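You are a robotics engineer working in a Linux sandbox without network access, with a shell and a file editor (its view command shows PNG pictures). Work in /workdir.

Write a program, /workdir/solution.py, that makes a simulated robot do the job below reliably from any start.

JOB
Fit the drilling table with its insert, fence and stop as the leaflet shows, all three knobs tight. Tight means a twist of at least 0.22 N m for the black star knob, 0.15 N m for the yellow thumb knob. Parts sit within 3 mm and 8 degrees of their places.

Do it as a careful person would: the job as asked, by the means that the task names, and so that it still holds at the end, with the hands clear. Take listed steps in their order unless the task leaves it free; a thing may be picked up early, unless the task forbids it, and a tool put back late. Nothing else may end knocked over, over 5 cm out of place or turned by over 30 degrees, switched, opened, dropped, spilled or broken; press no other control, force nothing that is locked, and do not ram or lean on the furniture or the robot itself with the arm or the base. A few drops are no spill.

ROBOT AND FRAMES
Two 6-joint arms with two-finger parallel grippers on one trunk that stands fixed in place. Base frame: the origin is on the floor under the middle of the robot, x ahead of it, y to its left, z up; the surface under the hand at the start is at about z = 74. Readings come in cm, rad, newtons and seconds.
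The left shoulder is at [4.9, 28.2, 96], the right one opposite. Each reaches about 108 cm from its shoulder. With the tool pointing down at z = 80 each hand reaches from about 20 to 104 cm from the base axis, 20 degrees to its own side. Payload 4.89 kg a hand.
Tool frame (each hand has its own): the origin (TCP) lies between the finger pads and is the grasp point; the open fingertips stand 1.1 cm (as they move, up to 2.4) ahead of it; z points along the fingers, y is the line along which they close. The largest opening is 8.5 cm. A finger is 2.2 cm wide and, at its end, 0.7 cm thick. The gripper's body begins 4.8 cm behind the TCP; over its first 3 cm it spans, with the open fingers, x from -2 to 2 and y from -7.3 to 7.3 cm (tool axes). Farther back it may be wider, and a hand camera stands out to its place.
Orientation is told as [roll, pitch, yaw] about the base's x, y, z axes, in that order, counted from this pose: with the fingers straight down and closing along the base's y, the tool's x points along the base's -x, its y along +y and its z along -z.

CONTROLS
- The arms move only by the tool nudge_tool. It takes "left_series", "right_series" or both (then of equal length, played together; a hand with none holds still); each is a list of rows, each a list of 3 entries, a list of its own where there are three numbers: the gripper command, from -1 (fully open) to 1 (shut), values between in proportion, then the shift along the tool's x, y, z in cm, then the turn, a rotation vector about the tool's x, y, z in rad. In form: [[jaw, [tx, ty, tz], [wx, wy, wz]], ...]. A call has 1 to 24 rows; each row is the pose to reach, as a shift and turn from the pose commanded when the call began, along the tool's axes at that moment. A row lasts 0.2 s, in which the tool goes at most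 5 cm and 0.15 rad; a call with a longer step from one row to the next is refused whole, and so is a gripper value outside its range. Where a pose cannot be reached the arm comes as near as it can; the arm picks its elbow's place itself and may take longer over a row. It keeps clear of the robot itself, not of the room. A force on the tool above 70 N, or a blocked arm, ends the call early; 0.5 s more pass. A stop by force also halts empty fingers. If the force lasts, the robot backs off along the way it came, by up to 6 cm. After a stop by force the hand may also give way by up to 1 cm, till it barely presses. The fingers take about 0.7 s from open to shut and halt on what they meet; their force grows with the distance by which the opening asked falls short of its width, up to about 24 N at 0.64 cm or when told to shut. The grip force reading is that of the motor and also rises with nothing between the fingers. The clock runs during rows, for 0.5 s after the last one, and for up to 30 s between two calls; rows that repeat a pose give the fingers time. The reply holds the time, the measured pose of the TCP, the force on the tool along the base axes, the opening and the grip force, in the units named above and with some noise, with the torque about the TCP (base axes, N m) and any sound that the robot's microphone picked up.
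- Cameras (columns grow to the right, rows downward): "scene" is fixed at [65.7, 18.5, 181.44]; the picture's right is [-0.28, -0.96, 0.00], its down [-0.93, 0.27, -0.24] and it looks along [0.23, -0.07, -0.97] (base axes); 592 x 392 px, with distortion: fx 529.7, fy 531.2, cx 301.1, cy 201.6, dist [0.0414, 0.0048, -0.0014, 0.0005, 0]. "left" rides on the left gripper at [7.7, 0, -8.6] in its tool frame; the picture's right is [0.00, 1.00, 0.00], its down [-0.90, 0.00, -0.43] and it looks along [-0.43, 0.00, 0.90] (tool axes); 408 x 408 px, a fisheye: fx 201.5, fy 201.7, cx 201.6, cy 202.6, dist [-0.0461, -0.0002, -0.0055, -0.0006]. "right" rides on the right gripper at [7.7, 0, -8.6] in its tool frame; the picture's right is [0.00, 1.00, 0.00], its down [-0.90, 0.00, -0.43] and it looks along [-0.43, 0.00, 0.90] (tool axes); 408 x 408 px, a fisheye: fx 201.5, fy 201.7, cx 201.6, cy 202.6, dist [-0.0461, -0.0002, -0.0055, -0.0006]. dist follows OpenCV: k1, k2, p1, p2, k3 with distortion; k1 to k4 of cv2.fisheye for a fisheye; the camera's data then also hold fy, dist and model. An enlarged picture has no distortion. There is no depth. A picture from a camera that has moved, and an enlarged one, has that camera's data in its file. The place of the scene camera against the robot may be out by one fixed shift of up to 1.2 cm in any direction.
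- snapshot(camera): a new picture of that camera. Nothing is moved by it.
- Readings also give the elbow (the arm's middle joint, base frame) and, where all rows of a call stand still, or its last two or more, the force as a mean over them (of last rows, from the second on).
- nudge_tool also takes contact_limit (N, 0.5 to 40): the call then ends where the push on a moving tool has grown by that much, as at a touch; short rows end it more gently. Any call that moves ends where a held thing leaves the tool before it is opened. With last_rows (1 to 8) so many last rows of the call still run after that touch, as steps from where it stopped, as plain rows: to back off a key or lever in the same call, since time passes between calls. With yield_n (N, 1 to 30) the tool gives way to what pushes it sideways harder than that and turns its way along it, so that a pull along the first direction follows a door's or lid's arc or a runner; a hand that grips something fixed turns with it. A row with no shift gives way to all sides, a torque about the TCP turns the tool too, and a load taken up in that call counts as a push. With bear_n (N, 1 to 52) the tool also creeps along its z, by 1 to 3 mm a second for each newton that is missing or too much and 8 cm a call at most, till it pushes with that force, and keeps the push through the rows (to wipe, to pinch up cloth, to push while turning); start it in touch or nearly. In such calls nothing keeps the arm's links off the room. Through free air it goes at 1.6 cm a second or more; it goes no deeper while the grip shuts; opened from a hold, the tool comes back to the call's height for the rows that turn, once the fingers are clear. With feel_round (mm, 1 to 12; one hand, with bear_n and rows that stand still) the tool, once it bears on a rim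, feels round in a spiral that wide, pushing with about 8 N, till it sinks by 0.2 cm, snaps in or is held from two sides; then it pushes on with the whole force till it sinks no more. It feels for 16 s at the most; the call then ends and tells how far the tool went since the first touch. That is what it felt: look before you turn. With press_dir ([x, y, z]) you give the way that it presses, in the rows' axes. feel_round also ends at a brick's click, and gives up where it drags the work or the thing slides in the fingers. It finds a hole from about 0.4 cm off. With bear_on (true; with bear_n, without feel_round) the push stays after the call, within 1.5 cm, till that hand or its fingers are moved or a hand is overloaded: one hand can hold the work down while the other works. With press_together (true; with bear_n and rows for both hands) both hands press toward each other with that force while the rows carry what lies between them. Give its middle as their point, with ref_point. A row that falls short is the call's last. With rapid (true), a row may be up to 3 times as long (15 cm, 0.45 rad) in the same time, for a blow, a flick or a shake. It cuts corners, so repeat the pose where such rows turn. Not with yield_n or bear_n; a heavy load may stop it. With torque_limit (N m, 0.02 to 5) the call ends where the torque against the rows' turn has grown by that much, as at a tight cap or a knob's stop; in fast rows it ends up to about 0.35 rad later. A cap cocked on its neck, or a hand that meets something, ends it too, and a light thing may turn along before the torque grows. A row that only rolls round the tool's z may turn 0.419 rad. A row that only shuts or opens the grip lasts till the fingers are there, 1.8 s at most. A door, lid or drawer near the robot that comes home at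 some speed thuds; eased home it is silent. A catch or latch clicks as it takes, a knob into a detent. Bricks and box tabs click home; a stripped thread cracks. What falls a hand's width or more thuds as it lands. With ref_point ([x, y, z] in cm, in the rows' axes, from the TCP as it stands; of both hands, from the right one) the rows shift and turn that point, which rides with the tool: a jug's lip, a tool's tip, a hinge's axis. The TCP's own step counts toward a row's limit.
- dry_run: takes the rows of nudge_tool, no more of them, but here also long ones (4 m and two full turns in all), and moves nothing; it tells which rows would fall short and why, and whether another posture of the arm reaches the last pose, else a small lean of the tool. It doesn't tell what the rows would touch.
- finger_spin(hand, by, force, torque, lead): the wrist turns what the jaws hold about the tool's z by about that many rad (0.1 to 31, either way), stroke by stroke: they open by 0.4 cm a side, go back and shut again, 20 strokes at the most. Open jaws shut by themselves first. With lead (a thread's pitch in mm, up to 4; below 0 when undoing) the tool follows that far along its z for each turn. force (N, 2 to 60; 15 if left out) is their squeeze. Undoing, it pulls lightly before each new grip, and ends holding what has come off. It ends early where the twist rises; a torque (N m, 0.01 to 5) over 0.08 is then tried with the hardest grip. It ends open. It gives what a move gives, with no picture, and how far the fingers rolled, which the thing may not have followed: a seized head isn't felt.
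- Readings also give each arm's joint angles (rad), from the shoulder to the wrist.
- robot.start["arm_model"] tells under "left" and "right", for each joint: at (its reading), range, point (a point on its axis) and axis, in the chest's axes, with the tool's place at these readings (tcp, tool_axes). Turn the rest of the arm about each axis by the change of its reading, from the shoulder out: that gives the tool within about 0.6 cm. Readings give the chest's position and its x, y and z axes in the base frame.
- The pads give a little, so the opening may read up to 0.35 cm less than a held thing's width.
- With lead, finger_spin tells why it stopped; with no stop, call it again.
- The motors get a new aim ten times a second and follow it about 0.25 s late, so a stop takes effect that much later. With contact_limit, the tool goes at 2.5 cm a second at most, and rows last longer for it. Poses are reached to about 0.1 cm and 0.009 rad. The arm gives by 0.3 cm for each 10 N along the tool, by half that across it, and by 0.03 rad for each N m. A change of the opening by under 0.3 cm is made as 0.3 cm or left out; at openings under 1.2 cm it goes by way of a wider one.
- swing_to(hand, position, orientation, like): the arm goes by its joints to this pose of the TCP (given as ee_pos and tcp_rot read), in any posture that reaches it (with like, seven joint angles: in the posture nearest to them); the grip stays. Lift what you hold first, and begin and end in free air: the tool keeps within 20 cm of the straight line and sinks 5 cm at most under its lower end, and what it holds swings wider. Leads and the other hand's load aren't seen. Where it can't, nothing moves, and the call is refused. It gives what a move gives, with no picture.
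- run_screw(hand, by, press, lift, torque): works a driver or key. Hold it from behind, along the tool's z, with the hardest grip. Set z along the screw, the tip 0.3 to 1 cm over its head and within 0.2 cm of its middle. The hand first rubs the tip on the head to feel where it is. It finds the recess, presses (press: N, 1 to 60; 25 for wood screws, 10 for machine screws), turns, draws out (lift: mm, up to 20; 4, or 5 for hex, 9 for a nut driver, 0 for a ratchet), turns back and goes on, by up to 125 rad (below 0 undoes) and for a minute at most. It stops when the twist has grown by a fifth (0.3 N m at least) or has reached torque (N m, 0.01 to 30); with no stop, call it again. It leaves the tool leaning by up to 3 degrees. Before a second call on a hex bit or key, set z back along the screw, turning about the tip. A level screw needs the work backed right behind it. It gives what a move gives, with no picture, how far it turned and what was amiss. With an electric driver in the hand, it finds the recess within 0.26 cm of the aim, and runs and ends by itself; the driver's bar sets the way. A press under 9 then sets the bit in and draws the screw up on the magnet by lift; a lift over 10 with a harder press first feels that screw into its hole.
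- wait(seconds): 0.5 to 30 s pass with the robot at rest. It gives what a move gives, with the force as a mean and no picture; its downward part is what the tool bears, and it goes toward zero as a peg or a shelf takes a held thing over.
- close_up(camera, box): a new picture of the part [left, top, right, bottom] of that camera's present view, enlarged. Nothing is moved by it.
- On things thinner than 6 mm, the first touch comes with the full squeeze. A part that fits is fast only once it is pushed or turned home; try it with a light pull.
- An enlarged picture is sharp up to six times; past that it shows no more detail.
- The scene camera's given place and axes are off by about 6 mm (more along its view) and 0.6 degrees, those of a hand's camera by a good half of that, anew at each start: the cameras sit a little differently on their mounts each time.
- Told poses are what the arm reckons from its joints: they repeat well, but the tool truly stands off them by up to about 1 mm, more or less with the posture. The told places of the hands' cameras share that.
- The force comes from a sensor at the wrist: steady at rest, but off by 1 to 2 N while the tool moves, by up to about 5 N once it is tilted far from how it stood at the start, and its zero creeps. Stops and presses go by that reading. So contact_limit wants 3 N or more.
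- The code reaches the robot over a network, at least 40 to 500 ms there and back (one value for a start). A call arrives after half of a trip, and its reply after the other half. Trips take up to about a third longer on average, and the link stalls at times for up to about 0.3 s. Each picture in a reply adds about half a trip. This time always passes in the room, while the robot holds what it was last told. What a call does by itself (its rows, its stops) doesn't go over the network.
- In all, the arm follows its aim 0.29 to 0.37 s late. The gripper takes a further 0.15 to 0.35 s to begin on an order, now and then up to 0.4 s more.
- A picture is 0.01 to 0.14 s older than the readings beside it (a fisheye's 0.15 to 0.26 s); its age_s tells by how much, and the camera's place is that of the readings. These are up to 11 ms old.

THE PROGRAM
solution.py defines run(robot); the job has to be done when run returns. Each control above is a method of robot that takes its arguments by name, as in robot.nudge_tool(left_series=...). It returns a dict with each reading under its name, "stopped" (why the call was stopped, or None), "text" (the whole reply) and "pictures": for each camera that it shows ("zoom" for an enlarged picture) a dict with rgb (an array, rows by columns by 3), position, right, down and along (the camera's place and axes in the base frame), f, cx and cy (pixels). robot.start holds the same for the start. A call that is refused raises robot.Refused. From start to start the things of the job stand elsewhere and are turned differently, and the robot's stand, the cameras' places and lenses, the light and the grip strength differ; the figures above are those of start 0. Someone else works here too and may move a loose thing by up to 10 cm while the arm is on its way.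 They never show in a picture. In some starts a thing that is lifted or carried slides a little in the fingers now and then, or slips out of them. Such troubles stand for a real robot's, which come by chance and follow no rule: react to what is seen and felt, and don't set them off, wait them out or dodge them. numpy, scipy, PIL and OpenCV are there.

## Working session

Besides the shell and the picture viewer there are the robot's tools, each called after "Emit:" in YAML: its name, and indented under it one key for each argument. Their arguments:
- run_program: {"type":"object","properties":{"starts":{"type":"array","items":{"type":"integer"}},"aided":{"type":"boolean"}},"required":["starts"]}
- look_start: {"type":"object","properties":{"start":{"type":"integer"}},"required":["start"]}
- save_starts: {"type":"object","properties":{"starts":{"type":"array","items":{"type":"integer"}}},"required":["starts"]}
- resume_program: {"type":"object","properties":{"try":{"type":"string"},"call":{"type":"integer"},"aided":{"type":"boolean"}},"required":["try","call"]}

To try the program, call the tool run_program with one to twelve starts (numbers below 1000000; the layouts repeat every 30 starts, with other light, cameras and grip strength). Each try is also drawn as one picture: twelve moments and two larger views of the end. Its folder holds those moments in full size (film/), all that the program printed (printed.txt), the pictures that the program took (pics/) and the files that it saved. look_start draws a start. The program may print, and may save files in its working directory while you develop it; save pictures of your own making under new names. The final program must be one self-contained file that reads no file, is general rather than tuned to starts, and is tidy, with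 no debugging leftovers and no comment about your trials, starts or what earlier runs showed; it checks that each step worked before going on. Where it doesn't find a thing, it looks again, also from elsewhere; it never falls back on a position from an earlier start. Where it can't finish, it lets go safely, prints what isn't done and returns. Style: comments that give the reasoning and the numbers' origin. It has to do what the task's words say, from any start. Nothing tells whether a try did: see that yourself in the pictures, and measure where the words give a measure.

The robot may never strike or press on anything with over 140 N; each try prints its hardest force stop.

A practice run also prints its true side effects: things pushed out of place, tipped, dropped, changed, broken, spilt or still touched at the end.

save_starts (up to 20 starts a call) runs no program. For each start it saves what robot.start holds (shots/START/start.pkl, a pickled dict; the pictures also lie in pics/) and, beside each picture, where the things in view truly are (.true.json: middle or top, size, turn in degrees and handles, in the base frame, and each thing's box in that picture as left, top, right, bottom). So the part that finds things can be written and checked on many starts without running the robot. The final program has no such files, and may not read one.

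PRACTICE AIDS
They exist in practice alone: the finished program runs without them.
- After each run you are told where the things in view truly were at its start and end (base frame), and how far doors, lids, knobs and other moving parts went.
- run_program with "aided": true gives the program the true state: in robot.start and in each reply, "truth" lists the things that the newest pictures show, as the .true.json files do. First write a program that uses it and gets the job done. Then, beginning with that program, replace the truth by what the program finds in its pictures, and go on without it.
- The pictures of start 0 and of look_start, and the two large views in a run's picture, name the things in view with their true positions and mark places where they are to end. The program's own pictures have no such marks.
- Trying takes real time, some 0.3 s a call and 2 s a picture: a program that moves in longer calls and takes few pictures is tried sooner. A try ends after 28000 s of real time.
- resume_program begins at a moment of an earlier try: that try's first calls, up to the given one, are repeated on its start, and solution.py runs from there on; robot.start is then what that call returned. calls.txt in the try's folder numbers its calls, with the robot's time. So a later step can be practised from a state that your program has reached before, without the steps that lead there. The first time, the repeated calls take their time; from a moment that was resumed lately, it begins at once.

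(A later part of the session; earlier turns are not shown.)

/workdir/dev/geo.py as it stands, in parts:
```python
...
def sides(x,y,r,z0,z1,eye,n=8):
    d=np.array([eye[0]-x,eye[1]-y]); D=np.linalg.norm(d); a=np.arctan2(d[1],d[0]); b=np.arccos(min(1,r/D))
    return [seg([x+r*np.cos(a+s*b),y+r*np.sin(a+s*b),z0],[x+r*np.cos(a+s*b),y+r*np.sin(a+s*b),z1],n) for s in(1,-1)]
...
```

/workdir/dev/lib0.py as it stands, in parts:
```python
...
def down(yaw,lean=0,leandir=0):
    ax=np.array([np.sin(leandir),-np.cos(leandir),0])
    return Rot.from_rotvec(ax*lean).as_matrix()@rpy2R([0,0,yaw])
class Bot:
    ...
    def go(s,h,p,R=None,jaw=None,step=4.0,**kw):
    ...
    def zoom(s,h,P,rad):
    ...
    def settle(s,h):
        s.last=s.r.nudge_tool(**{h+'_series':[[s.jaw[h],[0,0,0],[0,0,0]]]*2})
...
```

Emit:
run_program:
  starts: [0]
  aided: true

```text
start 0: the program ran to its end; ended at 65 s after 51 calls; force stops 0; side effects: none; picture: runs/010_start0/film.png
truly, at the start (base frame, cm): drilling table middle [87.6, 7.8, 76.7], turned -86.0 degrees; drilling insert middle [88.8, 34.1, 75.6], turned -92.0 degrees; drilling fence middle [96.9, 40.9, 78.1], turned -92.0 degrees; fence stop middle [89.4, 48.1, 77.5], turned -92.0 degrees; fence washer middle [89.5, -12.5, 75.8], turned -90.0 degrees; fence washer middle [96.5, -12.5, 75.8], turned -90.0 degrees; black star knob middle [96.5, -20.5, 76.9], turned -90.0 degrees; black star knob middle [90.5, -26.0, 76.9], turned -90.0 degrees; yellow thumb knob middle [96.5, -32.0, 76.3], turned -90.0 degrees; knob board middle [93.0, -22.5, 74.8], turned -90.0 degrees
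truly, at the end (base frame, cm): drilling table middle [87.6, 7.8, 76.7], turned -86.0 degrees; drilling insert middle [88.8, 34.1, 75.6], turned -92.0 degrees; drilling fence middle [96.9, 40.9, 78.1], turned -92.0 degrees; fence stop middle [89.4, 48.1, 77.5], turned -92.0 degrees; fence washer middle [89.5, -12.5, 75.8], turned -90.0 degrees; fence washer middle [96.5, -12.5, 75.8], turned -90.0 degrees; black star knob middle [96.5, -20.5, 76.9], turned -90.0 degrees; black star knob middle [90.5, -26.0, 76.9], turned -90.0 degrees; yellow thumb knob middle [96.5, -32.0, 76.3], turned -90.0 degrees; knob board middle [93.0, -22.5, 74.8], turned -90.0 degrees; fence board middle [92.5, 41.0, 74.4], turned -92.0 degrees; drilling table leaflet middle [119.7, 10.1, 87.3], turned -95.0 degrees
t 2.1 left aim [ 55  50 100] at [54.92, 50.04, 99.97] [-0.004, -0.002, 0.0] F [0.6, -0.1, -0.1] T [0.02, 0.08, -0.01] gap 8.52 0.0 stop None []
long [-0.03  0.04 -0.06] [-0.002  0.001  0.   ]
0.3
   0 [ 0.   -0.01 -0.05] [0.002 0.    0.   ]
   1 [ 0.04 -0.01 -0.05] [0.002 0.    0.   ]
   2 [ 0.02 -0.02 -0.03] [0.002 0.    0.   ]
   3 [ 0.01 -0.   -0.03] [0.002 0.    0.   ]
   4 [-0.02  0.04 -0.06] [0.002 0.    0.   ]
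   5 [-0.03  0.02 -0.06] [0.002 0.    0.   ]
   6 [-0.01 -0.04 -0.02] [0.002 0.    0.   ]
0.6
   0 [-0.08 -0.05 -0.08] [0.002 0.    0.   ]
   1 [-0.05 -0.05 -0.04] [0.002 0.    0.   ]
   2 [-0.05 -0.08 -0.03] [0.002 0.    0.   ]
   3 [ 0.01 -0.07 -0.02] [0.002 0.    0.   ]
   4 [-0.08 -0.02 -0.08] [0.002 0.    0.   ]
   5 [-0.05 -0.   -0.01] [0.002 0.    0.   ]
   6 [-0.06 -0.02 -0.02] [0.002 0.    0.   ]
1.5
   0 [ 0.    0.   -0.05] [0.002 0.    0.   ]
   1 [-0.06 -0.03  0.  ] [0.002 0.    0.   ]
   2 [-0.03  0.02 -0.05] [0.002 0.    0.   ]
   3 [-0.03 -0.02  0.01] [ 0.002 -0.002  0.   ]
   4 [ 0.04 -0.03 -0.08] [0.002 0.    0.   ]
   5 [-0.02  0.   -0.04] [0.002 0.    0.   ]
   6 [ 0.01 -0.05 -0.03] [0.002 0.    0.   ]
0.6 hold
   0 [-0.03 -0.02 -0.04] [0.002 0.    0.   ]
   1 [-0.03 -0.03 -0.1 ] [0.002 0.    0.   ]
   2 [-0.03 -0.02 -0.12] [0.002 0.    0.   ]
   3 [-0.04 -0.02 -0.02] [0.002 0.    0.   ]
   4 [-0.05  0.03 -0.02] [0.002 0.    0.   ]
   5 [-0.02  0.   -0.03] [0.002 0.    0.   ]
   6 [ 0.   -0.01 -0.1 ] [0.002 0.    0.   ]
-0.6
   0 [-0.03 -0.03 -0.05] [0.002 0.    0.   ]
   1 [-0.03 -0.01 -0.09] [0.002 0.    0.   ]
   2 [-0.06  0.    0.01] [0.002 0.    0.   ]
   3 [-0.01  0.01 -0.03] [0.002 0.    0.   ]
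   4 [-0.04 -0.01 -0.07] [0.002 0.    0.   ]
   5 [-0.01  0.03 -0.04] [0.002 0.    0.   ]
   6 [-0.01 -0.01 -0.05] [0.002 0.    0.   ]
x only
   0 [ 0.02  0.04 -0.05] [0.002 0.    0.   ]
   1 [-0.02 -0.01 -0.09] [0.002 0.    0.   ]
   2 [-0.01 -0.01 -0.06] [0.002 0.    0.   ]
   3 [ 0.   -0.01 -0.06] [0.002 0.    0.   ]
   4 [-0.01  0.03 -0.08] [0.002 0.    0.   ]
   5 [ 0.02 -0.03 -0.06] [0.002 0.    0.   ]
   6 [-0.01  0.03 -0.11] [0.002 0.    0.   ]
y only
   0 [-0.02  0.01 -0.02] [0.002 0.    0.   ]
   1 [-0.01  0.05 -0.05] [0.002 0.    0.   ]
   2 [-0.04  0.02 -0.06] [0.002 0.    0.   ]
   3 [-0.03  0.03 -0.09] [0.002 0.    0.   ]
   4 [-0.02  0.02 -0.08] [0.002 0.    0.   ]
   5 [ 0.02 -0.01 -0.03] [0.002 0.    0.   ]
   6 [0.01 0.03 0.01] [0.002 0.    0.   ]
```

```bash
cd /workdir; D=$(ls -d runs/* | tail -1); cat $D/printed.txt | cut -c1-150 | head -20
```

```text
t 2.1 left aim [ 55  50 100] at [54.92, 50.04, 99.97] [-0.004, -0.002, 0.0] F [0.6, -0.1, -0.1] T [0.02, 0.08, -0.01] gap 8.52 0.0 stop None []
long [-0.03  0.04 -0.06] [-0.002  0.001  0.   ]
0.3
   0 [ 0.   -0.01 -0.05] [0.002 0.    0.   ]
   1 [ 0.04 -0.01 -0.05] [0.002 0.    0.   ]
   2 [ 0.02 -0.02 -0.03] [0.002 0.    0.   ]
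   3 [ 0.01 -0.   -0.03] [0.002 0.    0.   ]
   4 [-0.02  0.04 -0.06] [0.002 0.    0.   ]
   5 [-0.03  0.02 -0.06] [0.002 0.    0.   ]
   6 [-0.01 -0.04 -0.02] [0.002 0.    0.   ]
0.6
   0 [-0.08 -0.05 -0.08] [0.002 0.    0.   ]
   1 [-0.05 -0.05 -0.04] [0.002 0.    0.   ]
   2 [-0.05 -0.08 -0.03] [0.002 0.    0.   ]
   3 [ 0.01 -0.07 -0.02] [0.002 0.    0.   ]
   4 [-0.08 -0.02 -0.08] [0.002 0.    0.   ]
   5 [-0.05 -0.   -0.01] [0.002 0.    0.   ]
   6 [-0.06 -0.02 -0.02] [0.002 0.    0.   ]
1.5
   0 [ 0.    0.   -0.05] [0.002 0.    0.   ]
```

```bash
cd /workdir; cat > /tmp/a.py <<'EOF'
import json,pickle,numpy as np,cv2
np.set_printoptions(precision=2,suppress=True,linewidth=200)
def proj(p,P):
    A=np.array([p['right'],p['down'],p['along']]); q=(np.array(P,float)-p['position'])@A.T
    K=np.array([[p['f'],0,p['cx']],[0,p['fy'],p['cy']],[0,0,1]])
    return cv2.projectPoints(q.reshape(-1,1,3),np.zeros(3),np.zeros(3),K,p['dist'])[0][:,0]
def feat(c): c=np.log(np.asarray(c,float)+8); return np.stack([c[...,0]-c[...,1],c[...,1]-c[...,2],c[...,1]],-1)
out={}
for s in range(20):
    T=json.load(open(f'shots/{s}/pics/000_scene.true.json'))['things']
    st=pickle.load(open(f'shots/{s}/start.pkl','rb')); p=st['pictures']['scene']; im=p['rgb']
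    X,Y=np.meshgrid(np.arange(55,105,2),np.arange(-40,55,2)); u=proj(p,np.c_[X.ravel(),Y.ravel(),np.full(X.size,74)]).round().astype(int)
    u=u[(u[:,0]>=0)&(u[:,0]<592)&(u[:,1]>=0)&(u[:,1]<392)]
    ref=np.median(feat(im[u[:,1],u[:,0]]),0)
    hs=[]
    for h in('left','right'):
        hs.append(np.median(feat(st['pictures'][h]['rgb'][110:220,100:300]).reshape(-1,3),0))
    print(s,ref,*hs)
    for t in T:
        l,tp,r,b=t['box']; cx,cy=(l+r)//2,(tp+b)//2
        if 'board' in t['name']: cx+=20;cy+=25
        if 'table' in t['name']: cx-=40;cy+=25
        if 'knob' in t['name'] and 'board' not in t['name']: cx+=5
        out.setdefault(t['name'],[]).append(np.median(feat(im[cy-2:cy+3,cx-2:cx+3]).reshape(-1,3),0)-ref)
    u=proj(p,[[119,47,77]])[0].astype(int)
    if u[1]>3: out.setdefault('rag',[]).append(np.median(feat(im[u[1]-3:u[1]+3,u[0]-3:u[0]+3]).reshape(-1,3),0)-ref)
for k,v in out.items(): print(k,np.percentile(v,[10,50,90],axis=0).T.round(2).tolist())
EOF
python3 /tmp/a.py
```

```text
0 [-0.03  0.06  5.07] [0.01 0.07 5.21] [-0.08  0.01  5.08]
1 [-0.05  0.05  5.19] [-0.06  0.03  5.34] [-0.02  0.1   5.3 ]
2 [0.   0.07 5.02] [-0.05  0.04  5.3 ] [-0.04  0.03  5.15]
3 [-0.1  -0.01  5.05] [-0.06  0.01  5.03] [-0.06 -0.01  5.02]
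4 [-0.06  0.01  5.08] [-0.06  0.02  5.27] [-0.06  0.02  4.6 ]
5 [-0.04  0.07  5.12] [-0.06  0.01  5.32] [-0.06  0.02  5.14]
6 [-0.03  0.12  4.97] [-0.03  0.07  5.12] [-0.01  0.09  5.17]
7 [-0.03  0.05  5.03] [0.15 0.21 4.8 ] [-0.02  0.07  4.96]
8 [-0.08 -0.02  5.11] [-0.03 -0.01  5.38] [0.09 0.1  5.  ]
9 [-0.06 -0.03  5.17] [-0.07  0.01  5.23] [0.09 0.15 4.88]
10 [-0.01  0.12  5.  ] [-0.02  0.11  5.07] [-0.07  0.1   5.06]
11 [-0.08  0.04  5.04] [-0.07  0.01  5.2 ] [-0.05  0.04  5.21]
12 [-0.04  0.03  5.24] [-0.03  0.01  5.4 ] [-0.03  0.01  5.41]
13 [-0.01  0.08  5.19] [-0.04  0.06  5.28] [-0.04  0.05  5.17]
14 [-0.06  0.02  5.09] [0.   0.03 5.22] [-0.01  0.06  5.37]
15 [-0.07 -0.01  5.04] [-0.03  0.02  5.24] [-0.07 -0.02  5.04]
16 [-0.05  0.03  4.98] [-0.06  0.01  5.19] [-0.04  0.04  5.14]
17 [-0.17 -0.05  5.11] [-0.02  0.01  5.13] [-0.03  0.04  5.11]
18 [-0.06  0.03  5.09] [-0.05  0.03  5.22] [-0.05  0.05  5.1 ]
19 [-0.05  0.04  4.99] [-0.04  0.03  5.17] [-0.05  0.06  5.12]
drilling table [[0.04, 0.07, 0.09], [-0.0, 0.03, 0.05], [0.21, 0.37, 0.42]]
drilling insert [[0.28, 0.32, 0.34], [0.27, 0.28, 0.29], [-0.33, -0.26, -0.2]]
drilling fence [[0.31, 0.43, 0.5], [0.25, 0.28, 0.3], [-0.41, -0.25, 0.05]]
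fence stop [[0.6, 0.67, 0.73], [0.21, 0.23, 0.25], [-0.48, -0.42, -0.33]]
fence washer [[0.03, 0.05, 0.06], [-0.03, -0.01, -0.0], [0.08, 0.19, 0.29]]
black star knob [[0.02, 0.04, 0.05], [-0.09, -0.05, -0.03], [-1.01, -0.87, -0.56]]
yellow thumb knob [[0.06, 0.1, 0.12], [0.33, 0.42, 0.49], [0.19, 0.29, 0.35]]
knob board [[-0.18, -0.13, -0.0], [-0.16, -0.13, -0.05], [-0.61, -0.2, -0.12]]
rag [[0.57, 0.66, 0.68], [0.42, 0.46, 0.49], [-0.91, -0.69, -0.58]]
fence board [[-0.15, -0.05, 0.34], [-0.14, -0.06, 0.28], [-0.39, -0.32, -0.17]]
```

```bash
mkdir -p /workdir/src; cd /workdir; cat > src/a_base.py <<'EOF'
"""Fit the drilling table as its leaflet shows.

Order of the leaflet: insert, fence, two washers, two star knobs, stop, thumb knob.

An upright hand cannot reach the table's studs where the table stands, so the table is drawn
nearer first and slid back at the end. Every thing is found by fitting a model of its edges to
enlarged pictures: roughly with the scene camera, then finely with the camera of the hand that
handles it, and once more in the fingers just before it is fitted.

Lengths are in cm, angles in rad, poses are 4 x 4 matrices in the base frame.
"""
import cv2
import numpy as np
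from scipy.spatial.transform import Rotation


# ------------------------------------------------------------------------------------ poses

def pose(position=(0, 0, 0), rotation=None):
    T = np.eye(4)
    T[:3, 3] = position
    if rotation is not None:
        T[:3, :3] = rotation
    return T


def turn(vector):
    return Rotation.from_rotvec(vector).as_matrix()


def rotvec(rotation):
    return Rotation.from_matrix(rotation).as_rotvec()


def flat(x, y, z, yaw=0.0):
    """The pose of an upright thing."""
    return pose((x, y, z), turn((0, 0, yaw)))


def apply(T, points):
    return np.asarray(points, float) @ T[:3, :3].T + T[:3, 3]


def shifted(T, by):
    return pose(T[:3, 3] + by, T[:3, :3])


def yaw_of(T):
    return np.arctan2(T[1, 0] - T[0, 1], T[0, 0] + T[1, 1])


def tilt_of(T):
    return np.arccos(np.clip(T[2, 2], -1, 1))


def wrap(angle, period=2 * np.pi):
    return (angle + period / 2) % period - period / 2


def unit(v):
    return v / np.maximum(np.linalg.norm(v, axis=-1, keepdims=True), 1e-9)


inverse, norm = np.linalg.inv, np.linalg.norm
UP = np.array([0.0, 0.0, 1.0])
EOF
cat > src/b_shapes.py <<'EOF'


# ----------------------------------------------------------------------------------- models
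# All sizes were measured by fitting these same models to close pictures from many sides. A
# thing's x points away from the robot and its y to the left when it stands as in the leaflet.

BENCH_Z = 74.0
TABLE_THICKNESS = 2.5
POCKET_X, POCKET_HALF, NOTCH_HALF_WIDTH, NOTCH_END = -4.0, 2.56, 1.21, 4.11
STUD_X, STUD_Y, STUD_HEIGHT = 6.5, 10.0, 3.0
INSERT_HEIGHT = 1.4
FENCE_HEIGHT, FOOT_HEIGHT, HOLE_X = 4.2, 1.5, 3.4
PIN_Y, PIN_HEIGHT = 3.5, 6.4                  # the fence's own stud, called the pin here
STOP_HEIGHT, TAB_UNDERSIDE = 5.2, 4.0
WASHER_HEIGHT = 0.3


def line(a, b, step):
    """Points and directions along an edge, short of its rounded corners."""
    a, b = np.array(a, float), np.array(b, float)
    n = int(np.clip(norm(b - a) / step, 3, 30))
    along = 0.06 + 0.88 * (np.arange(n) + 0.5) / n
    return a + along[:, None] * (b - a), np.tile(unit(b - a), (n, 1))


def outline(corners, z, step):
    return [line((*a, z), (*b, z), step) for a, b in zip(corners, corners[1:] + corners[:1])]


def ring(x, y, z, radius, n, lobe=0.0):
    """A circle, or with lobe the six-lobed rim of a knob (one lobe on the x axis)."""
    def at(a):
        r = radius + lobe * np.cos(6 * a)
        return np.c_[x + r * np.cos(a), y + r * np.sin(a), np.full(n, z)]
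    a = np.arange(n) * 2 * np.pi / n
    return at(a), unit(at(a + 1e-3) - at(a - 1e-3))


def box_edges(low, high, step):
    corners = [(low[0], low[1]), (high[0], low[1]), (high[0], high[1]), (low[0], high[1])]
    return (outline(corners, low[2], step) + outline(corners, high[2], step)
            + [line((*c, low[2]), (*c, high[2]), step) for c in corners])


def behind_box(points, eye, low, high, margin=0.03):
    ray = eye - points
    ray = np.where(abs(ray) < 1e-9, 1e-9, ray)
    a, b = (np.add(low, margin) - points) / ray, (np.subtract(high, margin) - points) / ray
    enter, leave = np.minimum(a, b).max(1), np.maximum(a, b).min(1)
    return (enter < leave) & (leave > 0) & (enter < 1)


def behind_post(points, eye, x, y, radius, z0, z1, margin=0.03):
    ray = eye - points
    ray = np.where(abs(ray) < 1e-9, 1e-9, ray)
    a, b = (z0 + margin - points[:, 2]) / ray[:, 2], (z1 - margin - points[:, 2]) / ray[:, 2]
    enter, leave = np.maximum(np.minimum(a, b), 0), np.minimum(np.maximum(a, b), 1)
    start, across = points[:, :2] - (x, y), ray[:, :2]
    nearest = np.clip(-(start * across).sum(1) / (across ** 2).sum(1), enter, leave)
    return (enter < leave) & (norm(start + nearest[:, None] * across, axis=1) < radius - margin)


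class Shape:
    """Edges to look for, and the solids (boxes, upright cylinders) that hide what is behind."""

    def __init__(self, name, edges, colour, boxes=(), posts=(), flanks=(), period=2 * np.pi):
        self.name, self.colour, self.period = name, colour, period
        self.boxes, self.posts, self.flanks = boxes, posts, flanks
        self.points = np.vstack([e[0] for e in edges])
        self.directions = np.vstack([e[1] for e in edges])
        low, high = self.points.min(0), self.points.max(0)
        self.middle, self.radius = (low + high) / 2, norm(high - low) / 2
        # Points inside the solids: in a picture they must have the thing's colour.
        share = np.random.default_rng(0).uniform(0.12, 0.88, (40, 3))
        circle = np.c_[np.cos(np.arange(24) * 2.4), np.sin(np.arange(24) * 2.4)]
        self.core = np.vstack(
            [a + share * np.subtract(b, a) for a, b in boxes]
            + [np.c_[(x, y) + 0.7 * r * circle, z0 + share[:24, 2] * (z1 - z0)]
               for x, y, r, z0, z1 in posts if r > 0.5])

    def hides(self, points, eye, margin=0.03):
        hidden = np.zeros(len(points), bool)
        for box in self.boxes:
            hidden |= behind_box(points, eye, *box, margin)
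        for post in self.posts:
            hidden |= behind_post(points, eye, *post, margin)
        return hidden

    def seen_from(self, eye):
        """Edge points and directions in view from eye, with the outlines of round flanks."""
        edges = [(self.points, self.directions)]
        for radius, z0, z1 in self.flanks:
            bearing = np.arctan2(eye[1], eye[0])
            grazing = np.arccos(min(1.0, radius / max(norm(eye[:2]), 1e-6)))
            for a in (bearing + grazing, bearing - grazing):
                foot = (radius * np.cos(a), radius * np.sin(a))
                edges.append(line((*foot, z0), (*foot, z1), 0.15))
        points, directions = (np.vstack([e[k] for e in edges]) for k in (0, 1))
        seen = ~self.hides(points, eye)
        return points[seen], directions[seen]


def make_table():
    p, n, e = POCKET_HALF, NOTCH_HALF_WIDTH, NOTCH_END
    half = [(-p, -p), (-p, -n), (-e, -n), (-e, n), (-p, n), (-p, p)]
    pocket = [(POCKET_X + s * x, s * y) for s in (1, -1) for x, y in half]
    edges = (outline([(-9.5, -13.5), (9.5, -13.5), (9.5, 13.5), (-9.5, 13.5)], 0, 0.5)
             + outline(pocket, 0, 0.35)
             + outline([(0.6, -12.5), (2.0, -12.5), (2.0, 12.5), (0.6, 12.5)], 0, 1.2))  # ruler
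    return Shape('table', edges, 'pale', boxes=[((-9.5, -13.5, -0.1), (9.5, 13.5, 0))])


def make_fence():
    wall = (-0.88, -12.5, 0), (0.88, 12.5, FENCE_HEIGHT)
    foot = (0, -12.5, 0), (5.4, 12.5, FOOT_HEIGHT)
    edges = (box_edges(*wall, 0.4) + box_edges((0.88, -12.5, 0), foot[1], 0.5)
             + [ring(HOLE_X, y, FOOT_HEIGHT, 0.46, 20) for y in (STUD_Y, -STUD_Y)])
    return Shape('fence', edges, 'wood', boxes=[wall, foot],
                 posts=[(0, PIN_Y, 0.3, FENCE_HEIGHT, PIN_HEIGHT)])


def make_stop():
    """Its origin is on the axis of its hole, level with the underside of its block."""
    block = (-3.35, -1.69, 0), (-0.93, 1.69, STOP_HEIGHT)
    tab = (-1.5, -1.69, TAB_UNDERSIDE), (1.08, 1.69, STOP_HEIGHT)
    edges = (box_edges(*block, 0.3) + box_edges((-0.93, -1.69, TAB_UNDERSIDE), tab[1], 0.3)
             + [ring(0, 0, STOP_HEIGHT, 0.367, 28)])
    return Shape('stop', edges, 'red', boxes=[block, tab])


def make_knob(name, colour, radius, lobe, height, neck, hub, cap):
    bevel = 0.05
    edges = [ring(0, 0, height - bevel, radius, 72, lobe), ring(0, 0, neck + bevel, radius, 72, lobe),
             ring(0, 0, 0, hub, 36), ring(0, 0, height, cap, 36)]
    knob = Shape(name, edges, colour, flanks=[(hub, 0, neck)], period=np.pi / 3,
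                 posts=[(0, 0, hub, 0, neck), (0, 0, radius - lobe / 2, neck + bevel, height - bevel)])
    knob.height, knob.neck = height, neck
    knob.across_flats = 2 * (radius + lobe) * 0.92       # the pads rest on two lobes each
    return knob


INSERT_BOX = (-2.49, -2.49, 0), (2.49, 2.49, INSERT_HEIGHT - 0.03)
TABLE, FENCE, STOP = make_table(), make_fence(), make_stop()
INSERT = Shape('insert', box_edges(*INSERT_BOX, 0.25), 'brown', boxes=[INSERT_BOX], period=np.pi / 2)
WASHER = Shape('washer', [ring(0, 0, WASHER_HEIGHT, 1.2, 60), ring(0, 0, 0, 1.2, 30),
                          ring(0, 0, WASHER_HEIGHT, 0.44, 30)],
               'steel', posts=[(0, 0, 1.2, 0, WASHER_HEIGHT)], period=0)
STAR = make_knob('star knob', 'black', 1.91, 0.138, 4.1, 2.83, 0.85, 0.835)
THUMB = make_knob('thumb knob', 'yellow', 1.37, 0.11, 2.8, 1.61, 0.74, 0.56)
EOF
cat > src/c_vision.py <<'EOF'


# ----------------------------------------------------------------------------------- vision

def fingertip_reach(gap):
    """How far the fingertips stand ahead of the TCP: they swing on links 5.75 cm long, from
    1.1 cm when open to 2.4 cm when shut."""
    return np.sqrt(5.75 ** 2 - (gap / 2 - 0.56) ** 2) - 3.31


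def log_colour(rgb):
    """Redness, yellowness and brightness as logarithms, so that shade hardly changes a hue."""
    c = np.log(np.asarray(rgb, np.float32) + 8)
    return np.stack([c[..., 0] - c[..., 1], c[..., 1] - c[..., 2], c[..., 1]], -1)


# Colours are taken against the grey bench as the same camera sees it. Lit faces read (red,
# yellow): table 0.1, 0.05; insert 0.3, 0.3; fence 0.45, 0.3; stop 0.7, 0.25; thumb knob 0.1, 0.45;
# the blue boards -0.15, -0.15. Shaded faces read up to twice that.
COLOURS = {
    'pale': lambda r, y, v: (v > 0.1) & (r > -0.02) & (r < 0.25),
    'brown': lambda r, y, v: (r > 0.17) & (r < 0.6) & (y > 0.6 * r),
    'wood': lambda r, y, v: (r > 0.22) & (r < 0.9) & (y > 0.35 * r),
    'red': lambda r, y, v: (r > 0.42) & (y < 0.55 * r),
    'yellow': lambda r, y, v: (y > 0.22) & (r < 0.5 * y),
    'black': lambda r, y, v: (v < -0.4) & (abs(r) < 0.18) & (abs(y) < 0.25) & (r + y > -0.22),
    'steel': lambda r, y, v: (v > -0.7) & (abs(r) < 0.16) & (abs(y) < 0.2),
}


class Camera:
    """What is learnt about a camera: how it truly sits on its mount, and its tint."""

    def __init__(self, name):
        self.name, self.mount, self.grey = name, np.eye(4), np.zeros(3)


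class View:
    """An enlarged (pinhole) picture; for a hand's camera, with the tool's pose and opening."""

    def __init__(self, picture, camera, tool=None, gap=None):
        self.camera, self.tool, self.gap = camera, tool, gap
        axes = np.array([picture['right'], picture['down'], picture['along']]).T
        self.told = pose(picture['position'], Rotation.from_matrix(axes).as_matrix())
        self.f, self.centre = picture['f'], np.array([picture['cx'], picture['cy']])
        self.image = cv2.GaussianBlur(picture['rgb'].astype(np.float32), (0, 0), 0.8)
        self.size = np.array(self.image.shape[1::-1])

    @property
    def frame(self):
        return self.told @ self.camera.mount

    def project(self, points):
        q = apply(inverse(self.frame), points)
        return self.f * q[..., :2] / np.maximum(q[..., 2:], 1e-3) + self.centre

    def on_plane(self, pixels, z):
        """Where the sight lines through pixels meet the height z."""
        frame = self.frame
        rays = np.insert((np.asarray(pixels) - self.centre) / self.f, 2, 1, axis=-1) @ frame[:3, :3].T
        return frame[:3, 3] + rays * (z - frame[2, 3]) / np.minimum(rays[..., 2:], -1e-3)

    def scale(self, point):
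        """Pixels to the cm at a point."""
        return self.f / max(apply(inverse(self.frame), point)[2], 1.0)

    def mask(self, colour):
        tint = log_colour(self.image) - self.camera.grey
        return COLOURS[colour](*np.moveaxis(tint, -1, 0))

    def shows(self, points, others=()):
        """Which points are in the picture, hidden neither by the gripper nor by others."""
        pixels, eye = self.project(points), self.frame[:3, 3]
        seen = ((pixels > 3) & (pixels < self.size - 4)).all(1)
        for shape, T in others:
            seen &= ~shape.hides(apply(inverse(T), points), apply(inverse(T), eye), -0.08)
        if self.tool is not None:
            local, eye = apply(inverse(self.tool), points), apply(inverse(self.tool), eye)
            inner, tip = self.gap / 2 - 0.08, fingertip_reach(self.gap)
            # Pad, its holder and the linkage: half width, thickness, start behind the tip.
            for half, thick, back in ((1.2, 0.9, -0.1), (1.2, 1.7, 1.0), (2.0, 7.0, 3.8)):
                for side in (1, -1):
                    y = sorted((side * inner, side * (inner + thick)))
                    seen &= ~behind_box(local, eye, (-half, y[0], -9), (half, y[1], tip - back), 0)
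            seen &= ~behind_box(local, eye, (-3.8, -5, -14), (3.8, 5, -6.5), 0)
        return seen

    def edges_of(self, shape, T, others=()):
        """The model's edge points in view: in space, in the picture, and their normals there."""
        points, directions = shape.seen_from(apply(inverse(T), self.frame[:3, 3]))
        points, ahead = apply(T, points), apply(T, points + 0.01 * directions)
        seen = self.shows(points, others)
        pixels = self.project(points[seen])
        along = unit(self.project(ahead[seen]) - pixels)
        return points[seen], pixels, along[:, ::-1] * (1, -1)

    def nearest_edges(self, pixels, normals, reach):
        """How far along each normal the likeliest edge lies, and whether there is one."""
        steps = np.arange(-reach - 0.5, reach + 0.51, 0.5)
        probes = pixels[:, None] + steps[:, None] * normals[:, None]
        aside = normals[:, None, ::-1] * (1, -1)
        profile = sum(cv2.remap(self.image, (probes + k * aside).astype(np.float32), None,
                                cv2.INTER_CUBIC, borderMode=cv2.BORDER_REPLICATE)
                      for k in (-1.5, 0, 1.5)) / 3
        slope, steps = norm(profile[:, 2:] - profile[:, :-2], axis=2), steps[1:-1]
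        before, here, after = slope[:, :-2], slope[:, 1:-1], slope[:, 2:]
        # Grain makes slopes up to about 3 grey levels a pixel; above 25 an edge is beyond doubt.
        peaks = np.where((here >= before) & (here >= after) & (here > 4), np.minimum(here, 25), 0)
        best = (peaks * np.exp(-(steps[1:-1] / reach) ** 2)).argmax(1)
        a, b, c, peak = (m[np.arange(len(best)), best] for m in (before, here, after, peaks))
        return steps[1:-1][best] + 0.25 * (a - c) / np.minimum(a - 2 * b + c, -1e-6), peak > 0


# How far a fit may stray from its first guess: x, y, z, then the turns about these axes.
LEVEL = (1, 1, 1e-3, 1e-4, 1e-4, 0.3)          # upright, at a known height
UPRIGHT = (1, 1, 1, 1e-4, 1e-4, 0.3)
FREE = (1, 1, 1, 0.3, 0.3, 0.3)
MOUNT_DOUBT = (0.4, 0.4, 0.6, 0.007, 0.007, 0.007)      # as the cameras' data sheet gives it


def refine(shape, T, views, doubt=LEVEL, reach=0.3, others=(), calibrate=False):
    """Move the pose until the model's edges lie on the pictures' (robust least squares, with a
    search that narrows from reach cm to two pixels). With calibrate, the camera's mount is
    solved for too. Returns the pose and the share of the edges in view that were matched."""
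    stiffness = 1 / np.r_[doubt, MOUNT_DOUBT if calibrate else [1e-6] * 6] ** 2
    moved, camera, matched = np.zeros(12), views[0].camera, []
    if not shape.period:
        stiffness[5] = 1e8
    for share in (1, 1, 0.6, 0.6, 0.35, 0.2, 0.1, 0.1):
        normal, gradient, matched = np.diag(stiffness), -stiffness * moved, []
        pivot = apply(T, shape.middle)
        for view in views:
            points, pixels, normals = view.edges_of(shape, T, others)
            if len(points) < 4:
                continue
            scale = view.scale(pivot)
            span = max(2.5, share * reach * scale, 0.05 * scale)
            offsets, found = view.nearest_edges(pixels, normals, span)
            matched.append(found & (abs(offsets) < 0.8 + 0.025 * scale))
            q = apply(inverse(view.frame), points)
            in_camera = view.f / q[:, 2:] * np.c_[normals, -(normals * q[:, :2]).sum(1) / q[:, 2]]
            in_base = in_camera @ view.frame[:3, :3].T
            J = np.c_[in_base, np.cross(points - pivot, in_base), -in_camera, -np.cross(q, in_camera)]
            # Neighbouring points err together, so each counts as no better than two pixels.
            weights = found / (1 + (offsets / (0.3 * span)) ** 2) / 2.0 ** 2
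            normal += J.T @ (weights[:, None] * J)
            gradient += J.T @ (weights * offsets)
        step = np.linalg.solve(normal, gradient)
        moved += step
        T = pose(pivot + step[:3], turn(step[3:6])) @ pose(-pivot) @ T
        if calibrate:
            camera.mount = camera.mount @ pose(step[6:9], turn(step[9:]))
    matched = np.concatenate(matched) if matched else []
    return T, np.sum(matched) / max(len(matched), 30)


def colour_share(shape, T, view, others=()):
    """The share of the thing's outline in the picture that has its colour."""
    core = apply(T, shape.core)
    x, y = view.project(core[view.shows(core, others)]).round().astype(int).T
    return view.mask(shape.colour)[y, x].sum() / max(len(x), 8)


class Matcher:
    """Coarse search for a shape in a view, shrunk so that the shape is about 70 pixels across."""

    BINS = 8

    def __init__(self, shape, view, near):
        self.shape, self.view = shape, view
        self.shrink = min(1.0, 35 / (view.scale(near) * min(shape.radius, 8)))
        small = cv2.resize(view.image, None, fx=self.shrink, fy=self.shrink, interpolation=cv2.INTER_AREA)
        dx, dy = (cv2.Sobel(small, cv2.CV_32F, k, 1 - k, scale=1 / 8) for k in (1, 0))
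        whole = np.sqrt((dx ** 2 + dy ** 2).sum(2))
        self.layers = []
        for a in np.arange(self.BINS) * np.pi / self.BINS:
            slope = norm(dx * np.cos(a) + dy * np.sin(a), axis=2)
            edge = np.minimum(whole / 12, 1) * (slope / (whole + 1e-3)) ** 4
            self.layers.append(cv2.GaussianBlur(edge.astype(np.float32), (0, 0), 0.9))
        self.layers.append(cv2.resize(view.mask(shape.colour).astype(np.float32), small.shape[1::-1],
                                      interpolation=cv2.INTER_AREA))

    def slide(self, T, reach, others=()):
        """The best score of the pose moved level by up to reach cm, and that moved pose."""
        shape, view = self.shape, self.view
        _, pixels, normals = view.edges_of(shape, T, others)
        core = apply(T, shape.core)
        core = view.project(core[view.shows(core, others)])
        if len(pixels) < 15 or len(core) < 4:
            return 0.0, T
        every = 1 + len(pixels) // 120
        pixels, normals = pixels[::every], normals[::every]
        bins = np.round(np.arctan2(normals[:, 1], normals[:, 0]) / np.pi * self.BINS).astype(int) % self.BINS
        middle = apply(T, shape.middle)
        n = int(reach * view.scale(middle) * self.shrink) + 1
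        scores = []
        for spots, layers in ((pixels, bins), (core, [self.BINS] * len(core))):
            scores.append(sum(cv2.getRectSubPix(self.layers[k], (2 * n + 1,) * 2, tuple(spot))
                              for spot, k in zip((spots + 0.5) * self.shrink - 0.5, layers)) / len(spots))
        score = scores[0] * (0.3 + scores[1])
        best = np.array(np.unravel_index(score.argmax(), score.shape))[::-1]
        there = view.on_plane(view.project(middle) + (best - n) / self.shrink, middle[2])
        return score.max(), shifted(T, there - middle)


def search(shape, view, guesses, reach, others=(), doubt=LEVEL):
    """The best pose within reach of any of the guesses, and its worth from 0 to 1."""
    matcher = Matcher(shape, view, guesses[0][:3, 3])
    ranked = sorted((matcher.slide(T, reach, others) for T in guesses), key=lambda r: -r[0])
    results = []
    for _, T in ranked[:3]:
        T = matcher.slide(T, 0.3 * reach, others)[1]     # the perspective has changed with the place
        T, matched = refine(shape, T, [view], doubt, 0.12 * min(shape.radius, 6), others)
        results.append((T, matched * min(1.0, colour_share(shape, T, view, others) / 0.6)))
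    return max(results, key=lambda r: r[1])


def turned_about(shape, T, spread=np.pi):
    """The pose turned about the upright through the shape's middle, by up to spread each way."""
    if not shape.period:
        return [T]
    spread = min(spread, shape.period / 2 if tilt_of(T) < 0.1 else np.pi)
    step = 0.07 if shape.radius > 8 else 0.17
    middle = apply(T, shape.middle)
    angles = np.linspace(-spread, spread, 2 * int(np.ceil(spread / step)) + 1)
    return [flat(*middle, a) @ pose(-middle) @ T for a in angles]


def likely_places(shape, view, z, count):
    """Places at height z where the view has most of the shape's colour, or a washer's rings."""
    middle = view.on_plane(view.size / 2, z)
    if shape is WASHER:
        matcher = Matcher(shape, view, middle)
        _, pixels, normals = View.edges_of(bare(view), shape, pose(middle - shape.middle))
        bins = np.round(np.arctan2(normals[:, 1], normals[:, 0]) / np.pi * matcher.BINS).astype(int)
        size, shrink = matcher.layers[0].shape[::-1], matcher.shrink
        density = sum(cv2.getRectSubPix(matcher.layers[k % matcher.BINS], size, tuple(spot * shrink - 0.5))
                      for spot, k in zip(pixels, bins)) / max(len(bins), 1)
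        density = cv2.resize(density, tuple(view.size)) * view.mask(shape.colour).clip(0.8, 1)
    else:
        density = cv2.GaussianBlur(view.mask(shape.colour).astype(np.float32), (0, 0),
                                   0.3 * shape.radius * view.scale(middle))
    places = []
    while len(places) < count and density.max() > 0.15:
        y, x = np.unravel_index(density.argmax(), density.shape)
        places.append(view.on_plane((x, y), z))
        cv2.circle(density, (int(x), int(y)), int(0.7 * shape.radius * view.scale(places[-1])) + 1, 0, -1)
    return places
EOF
python3 - <<'EOF'
s=open('/workdir/src/c_vision.py').read()
s=s.replace("""        _, pixels, normals = View.edges_of(bare(view), shape, pose(middle - shape.middle))
""","""        points, directions = ring(*middle, 1.2, 40)
        pixels = view.project(points)
        normals = (view.project(points + 0.01 * directions) - pixels)[:, ::-1] * (1, -1)
""")
s=s.replace("""        density = cv2.resize(density, tuple(view.size)) * view.mask(shape.colour).clip(0.8, 1)
""","""        density = cv2.resize(density, tuple(view.size))
""")
open('/workdir/src/c_vision.py','w').write(s)
EOF
cat > dev/e7.py <<'EOF'
def run(robot):
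    b=Bot(robot)
    b.go('left',[52,48,102],down(0)); b.go('right',[52,-48,102],down(0))
    s=robot.snapshot(camera='scene'); p=s['pictures']['scene']; out={'scene':p,'truth':s['truth'],'tiles':[]}
    A=np.array([p['right'],p['down'],p['along']])
    for c in ((91,40),(88,8),(92,-23)):
        P=np.array([[c[0]+i*14,c[1]+j*19,76] for i in(1,-1) for j in(1,-1)]); q=(P-p['position'])@A.T; u=q[:,:2]/q[:,2:]*p['f']+[p['cx'],p['cy']]
        lo=np.clip(u.min(0),0,[592,392]);hi=np.clip(u.max(0),0,[592,392])
        r=robot.close_up(camera='scene',box=[int(v) for v in (*lo,*hi)]); out['tiles'].append(r['pictures']['zoom'])
    b.go('left',[87,41,92],down(0)); b.settle('left'); b.zoom('left',[92,41,76],15)
    b.go('left',[82,8,92],down(0)); b.settle('left'); b.zoom('left',[87,8,76],16)
    b.go('right',[86,-22,92],down(0)); b.settle('right'); b.zoom('right',[93,-22,76],14)
    out['hand']=b.shots; out['start']=robot.start['pictures']
    pickle.dump(out,open('shots.pkl','wb'))
EOF
cat dev/lib0.py dev/e7.py > solution.py
```

```text
(no output)
```

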